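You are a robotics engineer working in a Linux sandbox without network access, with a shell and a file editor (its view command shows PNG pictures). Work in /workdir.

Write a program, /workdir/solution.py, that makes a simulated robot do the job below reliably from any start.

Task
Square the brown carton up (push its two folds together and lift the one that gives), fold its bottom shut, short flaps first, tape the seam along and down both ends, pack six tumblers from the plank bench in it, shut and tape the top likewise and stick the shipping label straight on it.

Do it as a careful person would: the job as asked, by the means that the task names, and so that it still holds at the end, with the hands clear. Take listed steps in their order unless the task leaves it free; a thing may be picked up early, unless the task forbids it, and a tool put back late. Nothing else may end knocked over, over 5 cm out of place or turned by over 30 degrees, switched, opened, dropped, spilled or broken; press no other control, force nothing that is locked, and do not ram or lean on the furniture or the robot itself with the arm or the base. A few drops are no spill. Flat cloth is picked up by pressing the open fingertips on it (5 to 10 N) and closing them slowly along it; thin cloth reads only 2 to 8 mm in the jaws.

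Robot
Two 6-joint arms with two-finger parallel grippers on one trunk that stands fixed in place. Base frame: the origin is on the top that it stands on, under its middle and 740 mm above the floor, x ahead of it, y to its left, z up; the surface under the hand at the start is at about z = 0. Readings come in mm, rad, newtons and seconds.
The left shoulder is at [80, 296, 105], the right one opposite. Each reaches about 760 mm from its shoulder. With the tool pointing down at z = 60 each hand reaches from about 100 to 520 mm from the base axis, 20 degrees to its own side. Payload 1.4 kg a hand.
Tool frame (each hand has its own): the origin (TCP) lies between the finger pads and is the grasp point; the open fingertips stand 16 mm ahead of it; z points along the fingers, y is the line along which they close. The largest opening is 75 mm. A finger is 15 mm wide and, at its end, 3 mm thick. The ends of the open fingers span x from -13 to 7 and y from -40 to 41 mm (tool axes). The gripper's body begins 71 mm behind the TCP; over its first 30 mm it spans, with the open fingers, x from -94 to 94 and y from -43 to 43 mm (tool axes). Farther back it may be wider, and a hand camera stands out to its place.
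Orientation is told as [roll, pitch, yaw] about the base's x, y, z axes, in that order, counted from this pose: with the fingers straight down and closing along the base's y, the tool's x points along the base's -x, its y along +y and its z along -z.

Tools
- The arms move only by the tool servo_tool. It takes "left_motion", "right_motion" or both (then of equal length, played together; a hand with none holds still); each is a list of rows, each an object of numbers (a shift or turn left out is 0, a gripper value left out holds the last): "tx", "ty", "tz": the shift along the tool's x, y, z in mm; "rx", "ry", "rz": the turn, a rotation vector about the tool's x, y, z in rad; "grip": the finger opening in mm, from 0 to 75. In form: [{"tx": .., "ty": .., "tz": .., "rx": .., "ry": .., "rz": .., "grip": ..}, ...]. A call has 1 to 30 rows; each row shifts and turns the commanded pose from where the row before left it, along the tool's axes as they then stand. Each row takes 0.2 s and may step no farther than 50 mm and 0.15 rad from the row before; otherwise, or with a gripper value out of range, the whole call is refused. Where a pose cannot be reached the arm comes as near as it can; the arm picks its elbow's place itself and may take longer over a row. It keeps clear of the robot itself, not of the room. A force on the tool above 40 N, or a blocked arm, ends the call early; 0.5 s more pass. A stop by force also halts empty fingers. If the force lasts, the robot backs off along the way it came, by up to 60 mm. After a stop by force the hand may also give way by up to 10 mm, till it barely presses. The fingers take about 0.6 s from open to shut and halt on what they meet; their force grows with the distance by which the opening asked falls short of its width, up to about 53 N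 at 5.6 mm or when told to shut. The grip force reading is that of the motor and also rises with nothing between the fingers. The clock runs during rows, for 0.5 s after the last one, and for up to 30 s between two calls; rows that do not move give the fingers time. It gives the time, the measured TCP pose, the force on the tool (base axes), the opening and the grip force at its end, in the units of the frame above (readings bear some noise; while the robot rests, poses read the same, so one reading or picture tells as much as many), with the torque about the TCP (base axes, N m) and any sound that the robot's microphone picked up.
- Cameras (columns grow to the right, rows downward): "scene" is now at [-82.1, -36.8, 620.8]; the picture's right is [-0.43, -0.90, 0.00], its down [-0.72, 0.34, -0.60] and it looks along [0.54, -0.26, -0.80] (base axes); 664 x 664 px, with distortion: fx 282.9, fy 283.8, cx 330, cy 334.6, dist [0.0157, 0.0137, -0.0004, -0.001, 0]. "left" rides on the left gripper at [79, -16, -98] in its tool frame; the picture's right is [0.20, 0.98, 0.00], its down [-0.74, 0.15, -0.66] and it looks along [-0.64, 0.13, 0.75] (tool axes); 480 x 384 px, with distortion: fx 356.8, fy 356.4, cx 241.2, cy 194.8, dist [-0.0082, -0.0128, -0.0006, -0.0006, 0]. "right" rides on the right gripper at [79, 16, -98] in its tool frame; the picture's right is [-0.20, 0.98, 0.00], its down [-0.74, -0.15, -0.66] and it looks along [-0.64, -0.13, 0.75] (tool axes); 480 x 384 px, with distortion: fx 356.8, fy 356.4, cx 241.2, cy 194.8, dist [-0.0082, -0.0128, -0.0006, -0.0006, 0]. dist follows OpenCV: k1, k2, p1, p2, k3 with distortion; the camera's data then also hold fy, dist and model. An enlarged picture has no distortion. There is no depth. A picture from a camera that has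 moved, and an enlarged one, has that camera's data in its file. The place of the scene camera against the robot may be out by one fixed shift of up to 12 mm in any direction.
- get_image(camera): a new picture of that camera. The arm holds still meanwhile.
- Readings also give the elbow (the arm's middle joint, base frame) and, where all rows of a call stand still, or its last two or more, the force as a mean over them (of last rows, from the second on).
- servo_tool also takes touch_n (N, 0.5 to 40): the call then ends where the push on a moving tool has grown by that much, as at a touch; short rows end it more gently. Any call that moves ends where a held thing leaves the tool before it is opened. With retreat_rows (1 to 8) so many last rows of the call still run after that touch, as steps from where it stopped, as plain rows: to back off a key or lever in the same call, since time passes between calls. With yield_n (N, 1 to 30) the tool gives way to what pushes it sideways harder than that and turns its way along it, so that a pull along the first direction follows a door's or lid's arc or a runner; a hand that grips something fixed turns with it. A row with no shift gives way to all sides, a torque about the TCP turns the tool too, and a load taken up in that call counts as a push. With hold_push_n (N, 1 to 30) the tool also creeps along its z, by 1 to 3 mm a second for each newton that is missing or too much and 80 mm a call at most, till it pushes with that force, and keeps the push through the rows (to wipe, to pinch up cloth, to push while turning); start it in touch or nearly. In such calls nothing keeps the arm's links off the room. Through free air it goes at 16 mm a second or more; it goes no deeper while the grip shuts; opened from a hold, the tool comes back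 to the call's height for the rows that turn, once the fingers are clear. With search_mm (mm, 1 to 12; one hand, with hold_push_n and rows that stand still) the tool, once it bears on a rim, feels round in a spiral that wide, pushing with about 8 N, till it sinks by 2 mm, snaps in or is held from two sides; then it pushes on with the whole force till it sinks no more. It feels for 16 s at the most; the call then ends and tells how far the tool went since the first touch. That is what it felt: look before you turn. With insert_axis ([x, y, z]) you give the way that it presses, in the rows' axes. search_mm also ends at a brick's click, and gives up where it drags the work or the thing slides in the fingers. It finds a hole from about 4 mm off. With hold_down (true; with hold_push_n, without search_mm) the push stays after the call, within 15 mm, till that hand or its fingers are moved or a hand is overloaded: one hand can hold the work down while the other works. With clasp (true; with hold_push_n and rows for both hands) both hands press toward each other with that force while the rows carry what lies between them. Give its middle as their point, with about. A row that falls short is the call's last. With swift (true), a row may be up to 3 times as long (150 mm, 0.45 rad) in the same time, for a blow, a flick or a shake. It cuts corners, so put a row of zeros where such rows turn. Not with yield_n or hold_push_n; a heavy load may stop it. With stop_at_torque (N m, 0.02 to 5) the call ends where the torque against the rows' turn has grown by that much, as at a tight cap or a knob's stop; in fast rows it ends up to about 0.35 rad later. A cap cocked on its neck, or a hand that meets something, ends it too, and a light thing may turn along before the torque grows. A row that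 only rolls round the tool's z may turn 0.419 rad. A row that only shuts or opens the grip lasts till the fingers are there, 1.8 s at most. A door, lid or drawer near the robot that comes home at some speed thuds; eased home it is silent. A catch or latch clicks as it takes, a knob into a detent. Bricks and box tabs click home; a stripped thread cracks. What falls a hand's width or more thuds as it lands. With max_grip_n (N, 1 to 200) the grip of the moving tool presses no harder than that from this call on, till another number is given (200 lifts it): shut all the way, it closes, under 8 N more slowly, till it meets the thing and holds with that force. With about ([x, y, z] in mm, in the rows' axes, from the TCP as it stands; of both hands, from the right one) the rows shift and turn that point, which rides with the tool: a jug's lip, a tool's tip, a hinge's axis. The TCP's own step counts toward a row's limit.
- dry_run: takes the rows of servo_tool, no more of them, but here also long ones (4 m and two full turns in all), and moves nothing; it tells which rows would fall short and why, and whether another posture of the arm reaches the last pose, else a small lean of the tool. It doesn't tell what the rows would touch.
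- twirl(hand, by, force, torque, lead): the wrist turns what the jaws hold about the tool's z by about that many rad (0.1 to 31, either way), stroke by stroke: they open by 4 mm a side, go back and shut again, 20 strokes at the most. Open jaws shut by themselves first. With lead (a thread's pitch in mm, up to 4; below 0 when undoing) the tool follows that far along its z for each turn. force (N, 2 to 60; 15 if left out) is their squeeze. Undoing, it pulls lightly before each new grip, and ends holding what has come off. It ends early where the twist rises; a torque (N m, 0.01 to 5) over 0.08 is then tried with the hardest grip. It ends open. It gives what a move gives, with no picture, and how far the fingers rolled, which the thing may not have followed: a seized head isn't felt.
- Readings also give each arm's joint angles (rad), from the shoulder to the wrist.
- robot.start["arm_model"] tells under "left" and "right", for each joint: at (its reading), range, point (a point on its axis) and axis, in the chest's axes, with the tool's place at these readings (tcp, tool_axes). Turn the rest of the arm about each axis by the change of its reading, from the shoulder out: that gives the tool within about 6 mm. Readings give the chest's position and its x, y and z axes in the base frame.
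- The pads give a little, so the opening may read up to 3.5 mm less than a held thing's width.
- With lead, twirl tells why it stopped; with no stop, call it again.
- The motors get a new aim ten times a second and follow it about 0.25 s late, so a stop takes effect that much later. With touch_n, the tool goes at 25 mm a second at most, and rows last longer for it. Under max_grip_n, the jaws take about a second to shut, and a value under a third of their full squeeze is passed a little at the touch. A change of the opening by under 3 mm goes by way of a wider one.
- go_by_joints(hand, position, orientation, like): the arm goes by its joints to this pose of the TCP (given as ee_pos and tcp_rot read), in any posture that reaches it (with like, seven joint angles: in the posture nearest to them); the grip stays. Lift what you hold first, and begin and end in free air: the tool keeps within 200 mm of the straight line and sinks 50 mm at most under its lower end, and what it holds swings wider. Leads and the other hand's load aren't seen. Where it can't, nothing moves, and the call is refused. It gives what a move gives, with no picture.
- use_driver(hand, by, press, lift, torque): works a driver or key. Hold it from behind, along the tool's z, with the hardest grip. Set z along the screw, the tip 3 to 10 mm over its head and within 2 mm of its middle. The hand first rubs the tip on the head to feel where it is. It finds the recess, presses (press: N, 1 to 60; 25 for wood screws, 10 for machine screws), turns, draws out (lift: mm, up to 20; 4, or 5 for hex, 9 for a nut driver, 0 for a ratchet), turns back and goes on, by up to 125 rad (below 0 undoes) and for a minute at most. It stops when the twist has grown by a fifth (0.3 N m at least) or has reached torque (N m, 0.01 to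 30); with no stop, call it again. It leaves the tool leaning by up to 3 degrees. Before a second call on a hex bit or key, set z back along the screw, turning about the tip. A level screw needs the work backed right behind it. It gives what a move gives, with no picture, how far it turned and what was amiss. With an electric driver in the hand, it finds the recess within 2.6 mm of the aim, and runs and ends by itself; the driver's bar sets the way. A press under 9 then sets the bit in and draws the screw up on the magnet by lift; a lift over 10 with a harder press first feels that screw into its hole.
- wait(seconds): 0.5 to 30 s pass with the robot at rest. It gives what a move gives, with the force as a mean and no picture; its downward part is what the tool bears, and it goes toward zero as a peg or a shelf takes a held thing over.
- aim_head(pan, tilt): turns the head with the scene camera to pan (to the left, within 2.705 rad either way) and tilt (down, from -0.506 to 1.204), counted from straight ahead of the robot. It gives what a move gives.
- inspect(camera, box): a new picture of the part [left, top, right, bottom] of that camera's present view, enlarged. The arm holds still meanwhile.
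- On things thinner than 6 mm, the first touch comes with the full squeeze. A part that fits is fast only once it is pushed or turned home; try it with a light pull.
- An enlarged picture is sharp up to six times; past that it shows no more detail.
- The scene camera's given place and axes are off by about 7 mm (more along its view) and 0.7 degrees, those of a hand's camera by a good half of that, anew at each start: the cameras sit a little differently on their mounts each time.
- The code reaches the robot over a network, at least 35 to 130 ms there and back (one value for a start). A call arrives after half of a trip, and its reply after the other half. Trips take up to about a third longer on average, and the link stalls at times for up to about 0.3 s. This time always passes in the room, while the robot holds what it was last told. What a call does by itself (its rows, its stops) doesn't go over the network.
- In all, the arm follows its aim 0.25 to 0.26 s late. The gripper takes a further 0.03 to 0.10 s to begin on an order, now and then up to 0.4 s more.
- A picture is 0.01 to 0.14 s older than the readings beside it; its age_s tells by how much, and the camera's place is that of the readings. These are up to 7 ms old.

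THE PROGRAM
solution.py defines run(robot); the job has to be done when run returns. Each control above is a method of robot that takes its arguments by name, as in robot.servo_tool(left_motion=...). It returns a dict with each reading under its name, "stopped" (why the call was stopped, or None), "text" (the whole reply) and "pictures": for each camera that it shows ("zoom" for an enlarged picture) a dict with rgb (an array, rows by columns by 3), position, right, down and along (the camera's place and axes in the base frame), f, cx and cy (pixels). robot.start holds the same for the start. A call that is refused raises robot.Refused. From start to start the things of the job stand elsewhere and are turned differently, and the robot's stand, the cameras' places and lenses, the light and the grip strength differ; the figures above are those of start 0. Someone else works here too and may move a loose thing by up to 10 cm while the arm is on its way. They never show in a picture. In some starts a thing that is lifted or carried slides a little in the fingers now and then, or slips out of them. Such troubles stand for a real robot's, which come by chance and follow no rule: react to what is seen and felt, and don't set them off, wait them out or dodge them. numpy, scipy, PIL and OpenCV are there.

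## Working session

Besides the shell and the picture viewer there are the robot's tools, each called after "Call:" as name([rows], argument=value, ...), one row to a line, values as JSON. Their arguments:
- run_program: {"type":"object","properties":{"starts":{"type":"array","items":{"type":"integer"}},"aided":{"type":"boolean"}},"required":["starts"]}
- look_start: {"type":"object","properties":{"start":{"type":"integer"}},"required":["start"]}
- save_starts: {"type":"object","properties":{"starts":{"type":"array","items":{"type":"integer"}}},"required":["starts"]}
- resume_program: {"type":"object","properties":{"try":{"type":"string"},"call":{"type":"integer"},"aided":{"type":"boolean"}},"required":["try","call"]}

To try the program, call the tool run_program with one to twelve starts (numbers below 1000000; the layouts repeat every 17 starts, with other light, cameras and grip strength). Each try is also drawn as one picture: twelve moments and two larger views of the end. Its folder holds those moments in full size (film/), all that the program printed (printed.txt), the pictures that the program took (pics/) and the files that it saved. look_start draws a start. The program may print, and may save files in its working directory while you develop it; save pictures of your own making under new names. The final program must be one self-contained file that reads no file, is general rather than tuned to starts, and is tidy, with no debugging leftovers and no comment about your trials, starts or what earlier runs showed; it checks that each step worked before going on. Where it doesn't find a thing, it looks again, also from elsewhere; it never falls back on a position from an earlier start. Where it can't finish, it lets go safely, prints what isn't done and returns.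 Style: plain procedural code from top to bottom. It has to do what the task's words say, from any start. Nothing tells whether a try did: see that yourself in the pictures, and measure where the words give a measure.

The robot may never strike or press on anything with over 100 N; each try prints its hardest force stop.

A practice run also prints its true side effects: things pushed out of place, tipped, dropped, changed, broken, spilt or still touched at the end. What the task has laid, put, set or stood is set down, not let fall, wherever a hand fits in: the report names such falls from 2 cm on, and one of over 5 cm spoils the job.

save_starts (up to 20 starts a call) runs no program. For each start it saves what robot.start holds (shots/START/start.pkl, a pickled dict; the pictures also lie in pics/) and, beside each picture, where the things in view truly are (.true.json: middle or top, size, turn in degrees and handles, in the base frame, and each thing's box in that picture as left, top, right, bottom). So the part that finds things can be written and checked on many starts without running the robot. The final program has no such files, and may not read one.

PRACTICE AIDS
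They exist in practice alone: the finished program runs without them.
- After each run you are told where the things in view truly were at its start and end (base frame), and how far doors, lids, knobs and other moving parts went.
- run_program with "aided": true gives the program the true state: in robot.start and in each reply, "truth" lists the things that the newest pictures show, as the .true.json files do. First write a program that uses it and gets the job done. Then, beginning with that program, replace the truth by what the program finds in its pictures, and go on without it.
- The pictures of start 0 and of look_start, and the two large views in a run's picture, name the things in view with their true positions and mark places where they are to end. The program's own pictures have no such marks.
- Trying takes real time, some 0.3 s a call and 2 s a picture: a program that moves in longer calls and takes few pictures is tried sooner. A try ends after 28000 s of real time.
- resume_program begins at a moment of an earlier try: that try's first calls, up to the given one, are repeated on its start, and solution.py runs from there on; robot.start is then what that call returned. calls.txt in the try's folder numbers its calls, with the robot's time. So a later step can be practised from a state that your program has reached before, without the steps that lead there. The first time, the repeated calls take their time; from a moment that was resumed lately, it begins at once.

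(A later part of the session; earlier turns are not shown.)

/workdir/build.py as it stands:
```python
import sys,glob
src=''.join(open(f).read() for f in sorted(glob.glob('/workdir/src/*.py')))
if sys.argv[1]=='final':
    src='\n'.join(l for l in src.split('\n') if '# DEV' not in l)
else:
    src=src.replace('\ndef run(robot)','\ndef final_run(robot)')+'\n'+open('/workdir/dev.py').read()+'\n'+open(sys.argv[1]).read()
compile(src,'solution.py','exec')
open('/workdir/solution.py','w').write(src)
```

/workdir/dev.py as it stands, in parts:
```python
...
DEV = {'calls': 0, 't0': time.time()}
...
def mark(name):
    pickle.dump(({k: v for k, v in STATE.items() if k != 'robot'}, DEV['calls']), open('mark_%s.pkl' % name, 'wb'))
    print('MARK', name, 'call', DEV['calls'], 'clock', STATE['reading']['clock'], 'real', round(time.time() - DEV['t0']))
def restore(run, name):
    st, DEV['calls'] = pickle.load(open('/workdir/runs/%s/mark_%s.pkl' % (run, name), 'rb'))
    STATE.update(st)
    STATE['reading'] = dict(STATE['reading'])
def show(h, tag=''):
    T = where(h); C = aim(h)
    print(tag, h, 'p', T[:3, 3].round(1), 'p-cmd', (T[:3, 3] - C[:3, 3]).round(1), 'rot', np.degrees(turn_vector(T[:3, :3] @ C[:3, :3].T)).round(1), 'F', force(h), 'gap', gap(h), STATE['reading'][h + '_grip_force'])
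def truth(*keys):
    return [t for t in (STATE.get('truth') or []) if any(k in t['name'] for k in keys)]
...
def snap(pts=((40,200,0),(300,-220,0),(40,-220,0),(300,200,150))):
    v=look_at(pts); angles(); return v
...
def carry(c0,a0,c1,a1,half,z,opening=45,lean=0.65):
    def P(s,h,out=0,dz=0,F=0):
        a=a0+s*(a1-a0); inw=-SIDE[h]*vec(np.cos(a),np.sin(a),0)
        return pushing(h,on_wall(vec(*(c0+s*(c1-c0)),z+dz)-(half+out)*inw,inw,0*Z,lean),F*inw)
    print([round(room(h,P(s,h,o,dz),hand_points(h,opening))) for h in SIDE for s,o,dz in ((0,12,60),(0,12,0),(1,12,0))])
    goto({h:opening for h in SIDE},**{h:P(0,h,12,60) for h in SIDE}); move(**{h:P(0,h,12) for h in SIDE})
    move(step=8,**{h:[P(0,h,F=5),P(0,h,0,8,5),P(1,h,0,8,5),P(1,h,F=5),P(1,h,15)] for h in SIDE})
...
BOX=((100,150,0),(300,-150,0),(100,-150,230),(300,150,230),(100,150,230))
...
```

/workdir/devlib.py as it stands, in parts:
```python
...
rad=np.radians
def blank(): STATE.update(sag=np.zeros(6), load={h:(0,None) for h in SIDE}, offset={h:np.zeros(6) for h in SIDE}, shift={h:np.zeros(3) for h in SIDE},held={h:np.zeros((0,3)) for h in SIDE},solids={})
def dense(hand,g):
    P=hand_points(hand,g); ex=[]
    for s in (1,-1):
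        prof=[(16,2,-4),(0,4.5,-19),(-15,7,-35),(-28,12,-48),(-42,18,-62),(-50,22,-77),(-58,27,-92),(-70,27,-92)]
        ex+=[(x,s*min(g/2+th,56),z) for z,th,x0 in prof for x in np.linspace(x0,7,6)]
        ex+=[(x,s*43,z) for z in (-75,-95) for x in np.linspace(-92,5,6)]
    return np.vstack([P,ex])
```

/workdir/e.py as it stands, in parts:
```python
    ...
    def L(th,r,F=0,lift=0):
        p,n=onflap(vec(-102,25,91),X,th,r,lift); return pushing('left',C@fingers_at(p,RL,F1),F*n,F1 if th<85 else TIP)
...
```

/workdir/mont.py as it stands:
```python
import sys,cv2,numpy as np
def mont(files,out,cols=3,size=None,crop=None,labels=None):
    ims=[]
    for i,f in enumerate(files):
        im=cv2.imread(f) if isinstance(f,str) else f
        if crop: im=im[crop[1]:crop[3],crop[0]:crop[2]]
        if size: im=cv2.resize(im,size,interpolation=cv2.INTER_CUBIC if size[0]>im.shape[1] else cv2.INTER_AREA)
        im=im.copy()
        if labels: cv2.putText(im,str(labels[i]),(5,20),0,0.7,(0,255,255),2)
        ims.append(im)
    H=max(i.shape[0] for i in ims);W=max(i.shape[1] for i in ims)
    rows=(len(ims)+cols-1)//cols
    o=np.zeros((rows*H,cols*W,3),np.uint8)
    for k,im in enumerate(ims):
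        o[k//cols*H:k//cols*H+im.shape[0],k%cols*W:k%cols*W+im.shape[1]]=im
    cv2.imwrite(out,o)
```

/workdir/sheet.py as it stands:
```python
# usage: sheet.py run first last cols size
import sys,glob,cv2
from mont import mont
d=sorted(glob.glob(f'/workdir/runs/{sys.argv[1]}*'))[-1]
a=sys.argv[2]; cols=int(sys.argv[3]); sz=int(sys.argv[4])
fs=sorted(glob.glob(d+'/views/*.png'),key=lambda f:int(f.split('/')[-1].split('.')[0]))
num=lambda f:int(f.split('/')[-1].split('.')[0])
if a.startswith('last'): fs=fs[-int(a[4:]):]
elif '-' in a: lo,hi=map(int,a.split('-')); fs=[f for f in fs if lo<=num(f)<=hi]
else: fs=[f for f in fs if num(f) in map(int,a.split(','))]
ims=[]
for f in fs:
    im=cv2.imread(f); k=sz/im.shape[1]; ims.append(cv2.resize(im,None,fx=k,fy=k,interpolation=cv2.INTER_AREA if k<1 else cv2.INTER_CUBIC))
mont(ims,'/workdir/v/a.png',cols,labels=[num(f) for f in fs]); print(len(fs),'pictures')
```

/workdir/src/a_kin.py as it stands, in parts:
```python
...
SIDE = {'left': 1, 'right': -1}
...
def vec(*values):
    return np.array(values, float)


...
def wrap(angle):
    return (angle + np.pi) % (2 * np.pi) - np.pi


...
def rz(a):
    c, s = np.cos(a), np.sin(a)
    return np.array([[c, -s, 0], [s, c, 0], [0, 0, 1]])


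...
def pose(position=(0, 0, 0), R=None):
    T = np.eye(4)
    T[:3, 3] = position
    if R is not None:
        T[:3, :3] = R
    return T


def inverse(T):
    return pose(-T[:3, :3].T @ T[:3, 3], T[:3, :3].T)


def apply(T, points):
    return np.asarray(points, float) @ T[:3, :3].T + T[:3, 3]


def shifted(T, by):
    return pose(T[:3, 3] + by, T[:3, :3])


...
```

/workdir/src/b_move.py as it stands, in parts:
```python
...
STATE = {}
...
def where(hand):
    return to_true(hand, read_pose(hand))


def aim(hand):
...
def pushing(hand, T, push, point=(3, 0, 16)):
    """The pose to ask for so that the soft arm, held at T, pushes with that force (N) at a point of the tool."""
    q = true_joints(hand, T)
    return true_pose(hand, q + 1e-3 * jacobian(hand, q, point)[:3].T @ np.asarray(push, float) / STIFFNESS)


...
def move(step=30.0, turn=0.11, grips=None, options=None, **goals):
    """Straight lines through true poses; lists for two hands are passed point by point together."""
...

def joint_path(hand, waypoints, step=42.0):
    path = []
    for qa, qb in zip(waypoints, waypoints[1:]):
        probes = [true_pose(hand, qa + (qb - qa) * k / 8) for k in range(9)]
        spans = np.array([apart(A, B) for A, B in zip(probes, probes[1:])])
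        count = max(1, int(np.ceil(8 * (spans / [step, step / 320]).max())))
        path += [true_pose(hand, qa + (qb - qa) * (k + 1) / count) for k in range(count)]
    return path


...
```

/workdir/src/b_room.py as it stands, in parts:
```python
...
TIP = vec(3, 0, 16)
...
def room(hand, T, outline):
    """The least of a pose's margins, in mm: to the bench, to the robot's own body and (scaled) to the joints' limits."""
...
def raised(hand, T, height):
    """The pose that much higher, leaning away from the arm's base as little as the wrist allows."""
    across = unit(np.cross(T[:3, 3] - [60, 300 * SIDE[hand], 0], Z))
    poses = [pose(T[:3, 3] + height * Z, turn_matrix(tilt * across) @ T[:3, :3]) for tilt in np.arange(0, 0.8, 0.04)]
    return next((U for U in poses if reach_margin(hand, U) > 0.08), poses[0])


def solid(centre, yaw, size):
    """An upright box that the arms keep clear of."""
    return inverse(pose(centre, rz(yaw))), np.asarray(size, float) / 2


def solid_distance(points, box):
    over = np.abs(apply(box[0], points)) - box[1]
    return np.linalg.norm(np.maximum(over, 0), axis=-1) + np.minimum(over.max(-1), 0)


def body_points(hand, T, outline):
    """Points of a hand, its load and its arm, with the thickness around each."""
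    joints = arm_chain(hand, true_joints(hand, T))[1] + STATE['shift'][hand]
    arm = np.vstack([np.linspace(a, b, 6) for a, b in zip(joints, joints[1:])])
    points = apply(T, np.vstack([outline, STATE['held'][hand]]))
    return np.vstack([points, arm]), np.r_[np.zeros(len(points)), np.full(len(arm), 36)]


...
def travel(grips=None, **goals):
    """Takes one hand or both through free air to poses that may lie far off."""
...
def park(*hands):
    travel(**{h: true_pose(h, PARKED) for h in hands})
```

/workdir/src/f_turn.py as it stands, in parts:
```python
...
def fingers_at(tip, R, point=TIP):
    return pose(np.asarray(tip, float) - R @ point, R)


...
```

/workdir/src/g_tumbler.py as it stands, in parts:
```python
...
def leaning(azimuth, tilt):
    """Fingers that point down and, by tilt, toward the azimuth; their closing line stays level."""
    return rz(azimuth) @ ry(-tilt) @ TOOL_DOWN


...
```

```bash
cd /workdir
cat > t.py <<'E'
from devlib import *
blank()
PL=dense('left',75); PR=dense('right',0)
for C in (pose((196,-6,0)),pose((200,-40,0),rz(rad(10))),pose((200,-68,0))):
  flaps=[(inverse(C@pose((0,72*s,84))),vec(104,2,84)) for s in (1,-1)]+[(inverse(C@pose((0,0,44))),vec(104,74,44))]
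  for end in (-1,):
    B=(inverse(C@pose((102*end,0,84))),vec(2,70,84))
    TL=C@fingers_at((0,25,103),leaning(-np.pi/2,0.35)); L=body_points('left',TL,PL)
    print('holder',room('left',C@fingers_at((85,25,140),leaning(-np.pi/2,0.35)),PL))
    res=[]
    for y in (-45,-25,0):
      for az in range(-20,100,20):
        for t in (0.5,0.7,0.9,1.1):
          for roll in np.arange(-1.6,1.7,0.4):
            R=leaning(rad(az),t)@rz(roll); m=40; parts=[]
            for x,z in ((107,135),(70,93)):
                T=C@fingers_at((end*x,y,z),R); r=room('right',T,PR)
                if r<5: m=-99; break
                W,th=body_points('right',T,PR); up=np.r_[PR[:,2]<5,np.ones(len(W)-len(PR),bool)]
                f=min((solid_distance(W,b)-th)[up].min() for b in flaps)
                o=(cdist(W,L[0])-th[:,None]-L[1]).min() if x<100 else (solid_distance(W,B)-th)[np.r_[PR[:,2]<-20,np.ones(len(W)-len(PR),bool)]].min()+10
                m=min(m,r+3,f,o); parts+=[r,f,o]
            if m>0: res.append((round(m),y,az,t,round(roll,1),np.round(parts)))
    res.sort(key=lambda r:-r[0]); print(C[:2,3],end); [print('  ',*r) for r in res[:6]]
E
python3 t.py
```

```text
holder 33.840961999853334
[196.  -6.] -1
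   3 0 60 0.5 -0.0 [ 5. 37. 16. 37. 10.  3.]
   3 0 80 0.7 -0.0 [14. 26.  9. 50.  3.  5.]
   2 0 80 1.1 1.2 [35.  2.  8. 22.  2. 26.]
   1 0 80 0.7 0.4 [27. 17. 10. 57.  1.  2.]
   1 0 80 1.1 -1.6 [ 9. 10. 15. 13.  1. 34.]
   0 -45 40 1.1 0.4 [34.  5. 27. 39.  0. 38.]
holder 37.39810061930062
[200. -40.] -1
   12 0 60 0.7 -0.8 [ 9. 41. 17. 22. 13. 12.]
   11 -25 40 0.7 -1.2 [14. 30. 25.  9. 11. 34.]
   11 0 60 0.9 -1.2 [21. 36. 20. 34. 11. 31.]
   10 0 60 0.7 -1.2 [ 7. 41. 19. 26. 12. 15.]
   10 0 60 0.9 -0.8 [21. 31. 19. 30. 10. 30.]
   9 -25 40 0.7 -1.6 [ 9. 32. 27. 13.  9. 34.]
holder 29.021232452492242
[200. -68.] -1
   11 0 60 0.9 -1.2 [17. 36. 20. 23. 11. 31.]
   10 0 60 0.7 -1.2 [ 7. 41. 19. 22. 12. 15.]
   8 -25 40 0.7 -1.6 [ 5. 32. 27.  7.  9. 34.]
   8 -25 40 0.9 -1.6 [10. 32. 32.  8.  8. 52.]
   7 0 80 0.7 -0.4 [22. 31. 11. 19.  9.  7.]
   6 0 60 1.1 -1.2 [ 7. 31. 23. 12.  6. 36.]
```

```bash
cd /workdir; python3 - <<'E'
p='/workdir/src/b_move.py'; s=open(p).read()
s=s.replace('''def joint_path(''','''def steer(goals, pushes=None, lead=None, within=3.0, rounds=3, step=10.0, most=30.0):
    """Brings the fingertips to their goals against what resists, aiming beyond by what they fall short.
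    Gives that lead, to be kept for the next stretch."""
    lead = dict(lead or {h: np.zeros(3) for h in goals})
    for _ in range(rounds):
        move(step=step, **{h: shifted(pushing(h, T, (pushes or {}).get(h, 0 * Z)), lead[h]) for h, T in goals.items()})
        short = {h: apply(T, TIP) - apply(where(h), TIP) for h, T in goals.items()}
        print('      short', *[short[h].round() for h in goals])  # DEV
        if max(map(np.linalg.norm, short.values())) < within:
            break
        for h in goals:
            lead[h] = np.clip(lead[h] + short[h], -most, most)
    return lead


def joint_path(''',1)
open(p,'w').write(s)
E
cat > e.py <<'E'
def experiment():
    restore('038_start2','packed')
    STATE['solids'].pop('carton')
    carry(vec(196,-6),rad(89),vec(200,-40),rad(100),74,52,opening=45,lean=0.65)
    move(**{h:shifted(aim(h),vec(0,SIDE[h]*20,70)) for h in SIDE}); park('left','right'); snap(BOX)
    t=truth('carton inside')[0]; C=pose((*t['top'][:2],0),rz(rad(t['yaw']))); STATE['solids']['carton']=solid((*C[:2,3],84),rad(t['yaw']),(208,148,168))
    STATE['C']=C; mark('moved')
    RL=leaning(-np.pi/2,0.35); RR=leaning(rad(60),0.9)@rz(-1.0); Q=C[:3,:3]
    L=lambda i,z: C@fingers_at((102-i-38,25,91+z),RL)
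    R=lambda i,z: C@fingers_at((-102+i,0,91+z),RR)
    travel({'left':75,'right':0},left=raised('left',L(-18,48),50),right=raised('right',R(-20,46),50))
    steer({'left':L(-10,48),'right':R(-12,46)},rounds=2)
    F=lambda h,v: {'left':Q@vec(-h,0,-v),'right':Q@vec(h,0,-v)}
    lead=steer({'left':L(14,48),'right':R(14,46)},F(3,0),within=6); snap(BOX)
    lead=steer({'left':L(38,44),'right':R(35,42)},F(3,1),lead,within=5); snap(BOX)
    lead=steer({'left':L(48,36),'right':R(33,2)},{'left':Q@vec(-2,0,-2),'right':vec(0,0,-6)},{'left':lead['left'],'right':0*Z},within=6,rounds=2); snap(BOX)
    lead=steer({'left':L(62,16)},{'left':Q@vec(-1,0,-3)},lead,rounds=4); snap(BOX)
    lead=steer({'left':L(64,2)},{'left':Q@vec(0,0,-4)},lead,rounds=1); snap(BOX)
    move(step=15,right=[R(30,15),R(-5,35),raised('right',R(-20,46),50)]); snap(BOX); show('left')
    STATE['lead']=lead; mark('holding')
    def P(h,i,z):
        inw=-SIDE[h]*Y; return C@fingers_at(vec(0,0,95+z)-(72-i)*inw,rz(0.45*SIDE[h])@leaning(-SIDE[h]*np.pi/2,rad(60 if h=='right' else 50)))
    travel(right=raised('right',P('right',-25,45),40))
    steer({'right':P('right',-10,45)},rounds=1)
    l=steer({'right':P('right',15,45)},{'right':3*Q@Y},within=6); snap(BOX)
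    l=steer({'right':P('right',38,40)},{'right':3*Q@Y-Z},l,within=6); snap(BOX)
    move(step=10,right=pushing('right',P('right',42,2),-7*Z)); snap(BOX); show('right')
    move(step=15,left=[L(64,15),L(64,95)]); snap(BOX)
    mark('one')
    move(left=raised('left',P('left',-25,45),55),grips={'left':0})
    steer({'left':P('left',-10,45)},rounds=1)
    l=steer({'left':P('left',15,45)},{'left':-3*Q@Y},within=6); snap(BOX)
    l=steer({'left':P('left',38,40)},{'left':-3*Q@Y-Z},l,within=6); snap(BOX)
    move(step=10,left=pushing('left',P('left',42,2),-7*Z)); snap(BOX); show('left')
    move(step=15,**{h:[P(h,35,30),P(h,10,55),P(h,-20,70)] for h in SIDE}); snap(BOX)
E
./b | grep -v short
```

```text
[24, 28, 26, 39, 38, 43]
MARK moved call 372 clock 741.6999999999998 real 1
   call 373 right room -29 (row 15/15)
   call 374 right room -28 (row 1/6)
   call 375 right room -29 (row 4/4)
   call 376 right room -24 (row 2/2)
   call 378 right room -29 (row 2/3)
   call 379 right room -25 (row 1/1)
   call 381 right room -24 (row 1/7)
   call 382 right room -26 (row 4/4)
   call 389 right room -29 (row 10/10)
MARK holding call 390 clock 761.6999999999998 real 2
   call 391 right room -23 (row 1/9)
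MARK one call 402 clock 775.4999999999998 real 2
MARK end call 414 clock 789.6999999999997 real 2
```

```bash
cd /workdir; cat >> dev.py <<'E'
DRY=os.getcwd()=='/tmp/dry'
def true_carton(expect):
    if DRY: return expect
    t=truth('carton inside')[0]; yaw=rad(t['yaw']); e=np.arctan2(expect[1,0],expect[0,0])
    return pose((*t['top'][:2],0),rz(e+wrap(2*(yaw-e))/2))
E
sed -i "s/t=truth('carton inside')\[0\]; C=pose.*/C=true_carton(pose((200,-40,0),rz(rad(10)))); STATE['solids']['carton']=solid((*C[:2,3],84),rad(10),(208,148,168))/" e.py; ./b | grep -v short
```

```text
[24, 28, 26, 39, 38, 43]
MARK moved call 372 clock 741.6999999999998 real 1
MARK holding call 390 clock 762.0999999999997 real 1
   tight way right 17 17
   call 398 right room 6 (row 8/8)
MARK one call 401 clock 777.3999999999995 real 2
MARK end call 413 clock 791.3999999999994 real 2
```

Call:
resume_program(try="038_start2", call=366, aided=true)

```text
start 2: the program ran to its end; ended at 767 s after 28 calls; force stops 0; side effects: carton left is still touched; carton right top is still touched; picture: runs/040_start2/film.png
truly, at the start (base frame, mm): tumbler middle [269.0, 6.0, 29.0], turned -106.0 degrees; brown carton inside top [144.0, -153.0, 74.0], turned -86.0 degrees; tumbler middle [337.0, 95.0, 29.0], turned -98.0 degrees; tumbler middle [184.0, 84.0, 29.0], turned -82.0 degrees; tumbler middle [309.0, 208.0, 29.0], turned -109.0 degrees; tumbler middle [212.0, 179.0, 29.0], turned -66.0 degrees; tumbler middle [186.0, 9.0, 29.0], turned -96.0 degrees; shipping label middle [384.0, -43.0, 75.0], turned -92.0 degrees; brown carton back top flap middle [275.0, -283.0, 11.0], turned to 0.0 degrees (shut 90.0, open 0.0); carton leaflet middle [591.0, -367.0,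 133.0], turned -81.0 degrees; brown carton back wall middle [194.0, -289.0, 11.0], turned to 178.0 degrees (shut 90.0, open 0.0); brown carton front top flap middle [264.0, -143.0, 2.0], turned to 0.0 degrees (shut 90.0, open 0.0); brown carton left top flap middle [258.0, -114.0, 8.0], turned to 0.0 degrees (shut 90.0, open 0.0); label feeder middle [417.0, -45.0, 38.0], turned -92.0 degrees; red tape gun middle [173.0, -487.0, 29.0], turned 15.0 degrees; brown carton left wall middle [181.0, -120.0, 8.0], turned to 2.0 degrees (shut 90.0, open 0.0)
truly, at the end (base frame, mm): brown carton middle [146.0, 23.0, 47.0], turned 17.0 degrees; tumbler middle [251.0, -56.0, 40.0], turned -73.0 degrees; tumbler middle [155.0, -9.0, 33.0], turned -36.0 degrees; tumbler middle [85.0, -27.0, 37.0], turned 148.0 degrees; tumbler middle [228.0, 12.0, 38.0], turned -66.0 degrees; shipping label middle [384.0, -43.0, 75.0], turned -92.0 degrees; brown carton right top flap middle [231.0, -24.0, 96.0], turned to 83.0 degrees (shut 90.0, open 0.0); brown carton front top flap middle [146.0, 25.0, 129.0], turned to 1.4 degrees (shut 90.0, open 0.0); brown carton right wall middle [265.0, -15.0, 50.0], turned to 89.8 degrees (shut 90.0, open 0.0); brown carton back top flap middle [188.0, -111.0, 134.0], turned to 1.3 degrees (shut 90.0, open 0.0); brown carton left top flap middle [99.0, -65.0, 109.0], turned to 60.2 degrees (shut 90.0, open 0.0); brown carton right bottom flap middle [231.0, -27.0, 8.0], turned to 89.6 degrees (shut 90.0, open 0.0); brown carton front bottom flap middle [157.0, -13.0, 2.0], turned to 87.9 degrees (shut 90.0, open 0.0); brown carton back wall middle [189.0, -114.0, 52.0], turned to 90.2 degrees (shut 90.0, open 0.0); brown carton back bottom flap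 middle [179.0, -82.0, 5.0], turned to 89.4 degrees (shut 90.0, open 0.0); brown carton left bottom flap middle [105.0, -67.0, 8.0], turned to 89.6 degrees (shut 90.0, open 0.0)
truly, parts that move: brown carton back top flap turns from 90 (shut) to 0 (open) degrees: 0 at the start, 0 to 1.4 on the way, 1.3 at the end; brown carton back wall turns from 90 (shut) to 0 (open) degrees: 178 at the start, 90.2 to 178 on the way, 90.2 at the end; brown carton front top flap turns from 90 (shut) to 0 (open) degrees: 0 at the start, 0 to 1.4 on the way, 1.4 at the end; brown carton left top flap turns from 90 (shut) to 0 (open) degrees: 0 at the start, 0 to 104.6 on the way, 60.2 at the end; brown carton left wall turns from 90 (shut) to 0 (open) degrees: 2 at the start, 2 to 89.8 on the way, 89.8 at the end; brown carton right top flap turns from 90 (shut) to 0 (open) degrees: -0.2 at the start, -0.2 to 83 on the way, 83 at the end; brown carton front bottom flap turns from 90 (shut) to 0 (open) degrees: 87.8 at the start, 87.8 to 87.9 on the way, 87.9 at the end; brown carton back bottom flap turns from 90 (shut) to 0 (open) degrees: 89.6 at the start, 89.4 to 89.6 on the way, 89.4 at the end
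[24, 28, 26, 39, 38, 43]
   C=([183,31,47.0],10,88) Ft=1.4 I=([196,-41,11.0],10,None) K=90.2 Kt=1.4 Lt=1.3 Rt=-0.2
MARK moved call 372 clock 740.7 real 14
      short [ 1. -2.  8.] [-3.  0. -1.]
      short [ 0. -1. -1.] [-1.  0. -0.]
      short [-4.  1.  4.] [ 3. -5. -4.]
      short [-3. -0.  4.] [-0. -2. -5.]
   C=([182,31,47.0],11,88) Ft=1.4 I=([196,-41,10.0],11,None) Kt=1.4 L=89.8 Lt=23.4 R=89.8 Rb=89.6 Rt=11.0
      short [-10.  -4.   2.] [-3.  2. -1.]
      short [ 2. -3.  2.] [-3.  3.  1.]
   C=([159,27,50.0],16,90) Ft=1.4 I=([179,-42,10.0],16,None) K=90.2 Kt=1.3 L=89.8 Lt=59.4 R=89.8 Rt=22.0
      short [ 0.  1. -5.] [-2. 11. 12.]
      short [ 2. -3. -2.] [-2.  8. 11.]
   C=([150,23,50.0],17,90) Ft=1.4 I=([171,-46,10.0],17,None) K=90.2 Kt=1.3 L=89.8 Lb=89.6 Lt=104.6 Rt=25.7
      short [-7.  0. -2.]
      short [-2.  0.  2.]
      short [ 1. -0.  3.]
      short [ 1. -0.  2.]
   C=([146,23,47.0],17,88) Ft=1.4 I=([168,-47,10.0],17,None) K=90.2 Kt=1.3 L=89.8 Lb=89.6 Lt=104.0 Rt=62.1
      short [ 2.  0. -3.]
   C=([146,23,47.0],17,88) Ft=1.4 I=([168,-47,10.0],17,None) K=90.2 Kt=1.3 L=89.8 Lb=89.6 Lt=104.0 Rt=80.6
   C=([146,23,47.0],17,88) Fb=87.9 Ft=1.4 I=([168,-47,10.0],17,None) Kt=1.3 Lt=60.2 R=89.8 Rb=89.6 Rt=82.8
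 left p [187.9 -14.1 110.9] p-cmd [18.6 -3.8  9.3] rot [-1.5 -4.4  0.9] F [3.2 1.1 5.6] gap 75.2 0.9
MARK holding call 393 clock 763.0 real 49
   tight way right 11 17
   STOP ['right hand out of reach, approached as far as the arm can: row 9 (row 9: the arm would meet the other arm; short by 33.0 mm and 0.105 rad)']
Traceback (most recent call last):
  File "solution.py", line 837, in run
    experiment()
    ~~~~~~~~~~^^
  File "solution.py", line 960, in experiment
    travel(right=raised('right',P('right',-25,45),40))
    ~~~~~~^^^^^^^^^^^^^^^^^^^^^^^^^^^^^^^^^^^^^^^^^^^^
  File "solution.py", line 432, in travel
    raise Trouble('an arm met something on its way')
<run_path>.Trouble: an arm met something on its way

MARK end call 394 clock 766.6 real 54
```

```bash
cd /workdir; ./o 200 | head -40; python3 sheet.py 040 last15 5 300
```

```text
/workdir/runs/040_start2
[24, 28, 26, 39, 38, 43]
   C=([183,31,47.0],10,88) Ft=1.4 I=([196,-41,11.0],10,None) K=90.2 Kt=1.4 Lt=1.3 Rt=-0.2
MARK moved call 372 clock 740.7 real 14
      short [ 1. -2.  8.] [-3.  0. -1.]
      short [ 0. -1. -1.] [-1.  0. -0.]
      short [-4.  1.  4.] [ 3. -5. -4.]
      short [-3. -0.  4.] [-0. -2. -5.]
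   C=([182,31,47.0],11,88) Ft=1.4 I=([196,-41,10.0],11,None) Kt=1.4 L=89.8 Lt=23.4 R=89.8 Rb=89.6 Rt=11.0
      short [-10.  -4.   2.] [-3.  2. -1.]
      short [ 2. -3.  2.] [-3.  3.  1.]
   C=([159,27,50.0],16,90) Ft=1.4 I=([179,-42,10.0],16,None) K=90.2 Kt=1.3 L=89.8 Lt=59.4 R=89.8 Rt=22.0
      short [ 0.  1. -5.] [-2. 11. 12.]
      short [ 2. -3. -2.] [-2.  8. 11.]
   C=([150,23,50.0],17,90) Ft=1.4 I=([171,-46,10.0],17,None) K=90.2 Kt=1.3 L=89.8 Lb=89.6 Lt=104.6 Rt=25.7
      short [-7.  0. -2.]
      short [-2.  0.  2.]
      short [ 1. -0.  3.]
      short [ 1. -0.  2.]
   C=([146,23,47.0],17,88) Ft=1.4 I=([168,-47,10.0],17,None) K=90.2 Kt=1.3 L=89.8 Lb=89.6 Lt=104.0 Rt=62.1
      short [ 2.  0. -3.]
   C=([146,23,47.0],17,88) Ft=1.4 I=([168,-47,10.0],17,None) K=90.2 Kt=1.3 L=89.8 Lb=89.6 Lt=104.0 Rt=80.6
   C=([146,23,47.0],17,88) Fb=87.9 Ft=1.4 I=([168,-47,10.0],17,None) Kt=1.3 Lt=60.2 R=89.8 Rb=89.6 Rt=82.8
 left p [187.9 -14.1 110.9] p-cmd [18.6 -3.8  9.3] rot [-1.5 -4.4  0.9] F [3.2 1.1 5.6] gap 75.2 0.9
MARK holding call 393 clock 763.0 real 49
   tight way right 11 17
   STOP ['right hand out of reach, approached as far as the arm can: row 9 (row 9: the arm would meet the other arm; short by 33.0 mm and 0.105 rad)']
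Traceback (most recent call last):
  File "solution.py", line 837, in run
    experiment()
    ~~~~~~~~~~^^
  File "solution.py", line 960, in experiment
    travel(right=raised('right',P('right',-25,45),40))
    ~~~~~~^^^^^^^^^^^^^^^^^^^^^^^^^^^^^^^^^^^^^^^^^^^^
  File "solution.py", line 432, in travel
    raise Trouble('an arm met something on its way')
<run_path>.Trouble: an arm met something on its way
MARK end call 394 clock 766.6 real 54
7 pictures
```

View /workdir/v/a.png

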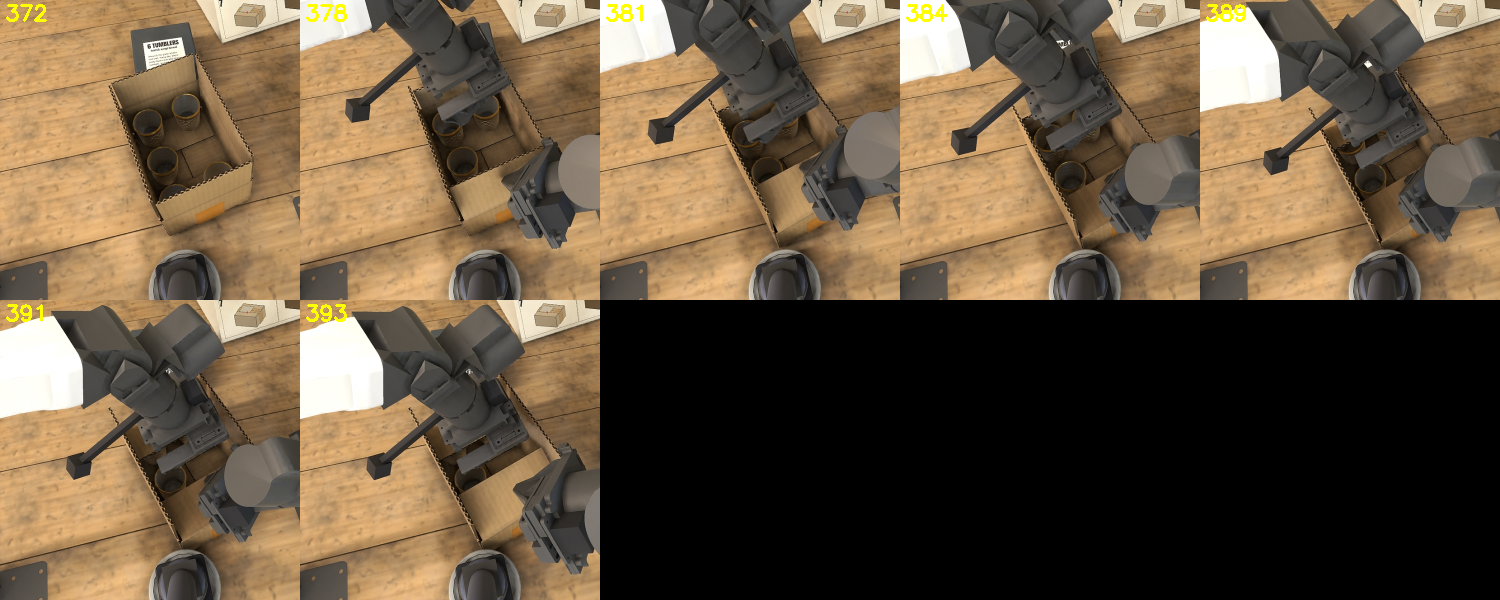

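```bash
cd /workdir; ls; wc -l src/* dev.py e.py devlib.py build.py
```

```text
__pycache__
b
build.py
calib0.py
calib1.py
cam.py
dev.py
devlib.py
dry.py
e.py
kin.py
mont.py
mot.py
o
pickcal.py
pics
runs
sheet.py
shots
solution.py
src
start0
t.py
t2.py
v
  126 src/a_kin.py
  191 src/b_move.py
  119 src/b_room.py
  110 src/c_cam.py
   88 src/d_cal.py
   74 src/f_turn.py
   81 src/g_tumbler.py
  146 dev.py
   35 e.py
   27 devlib.py
    8 build.py
 1005 total
```

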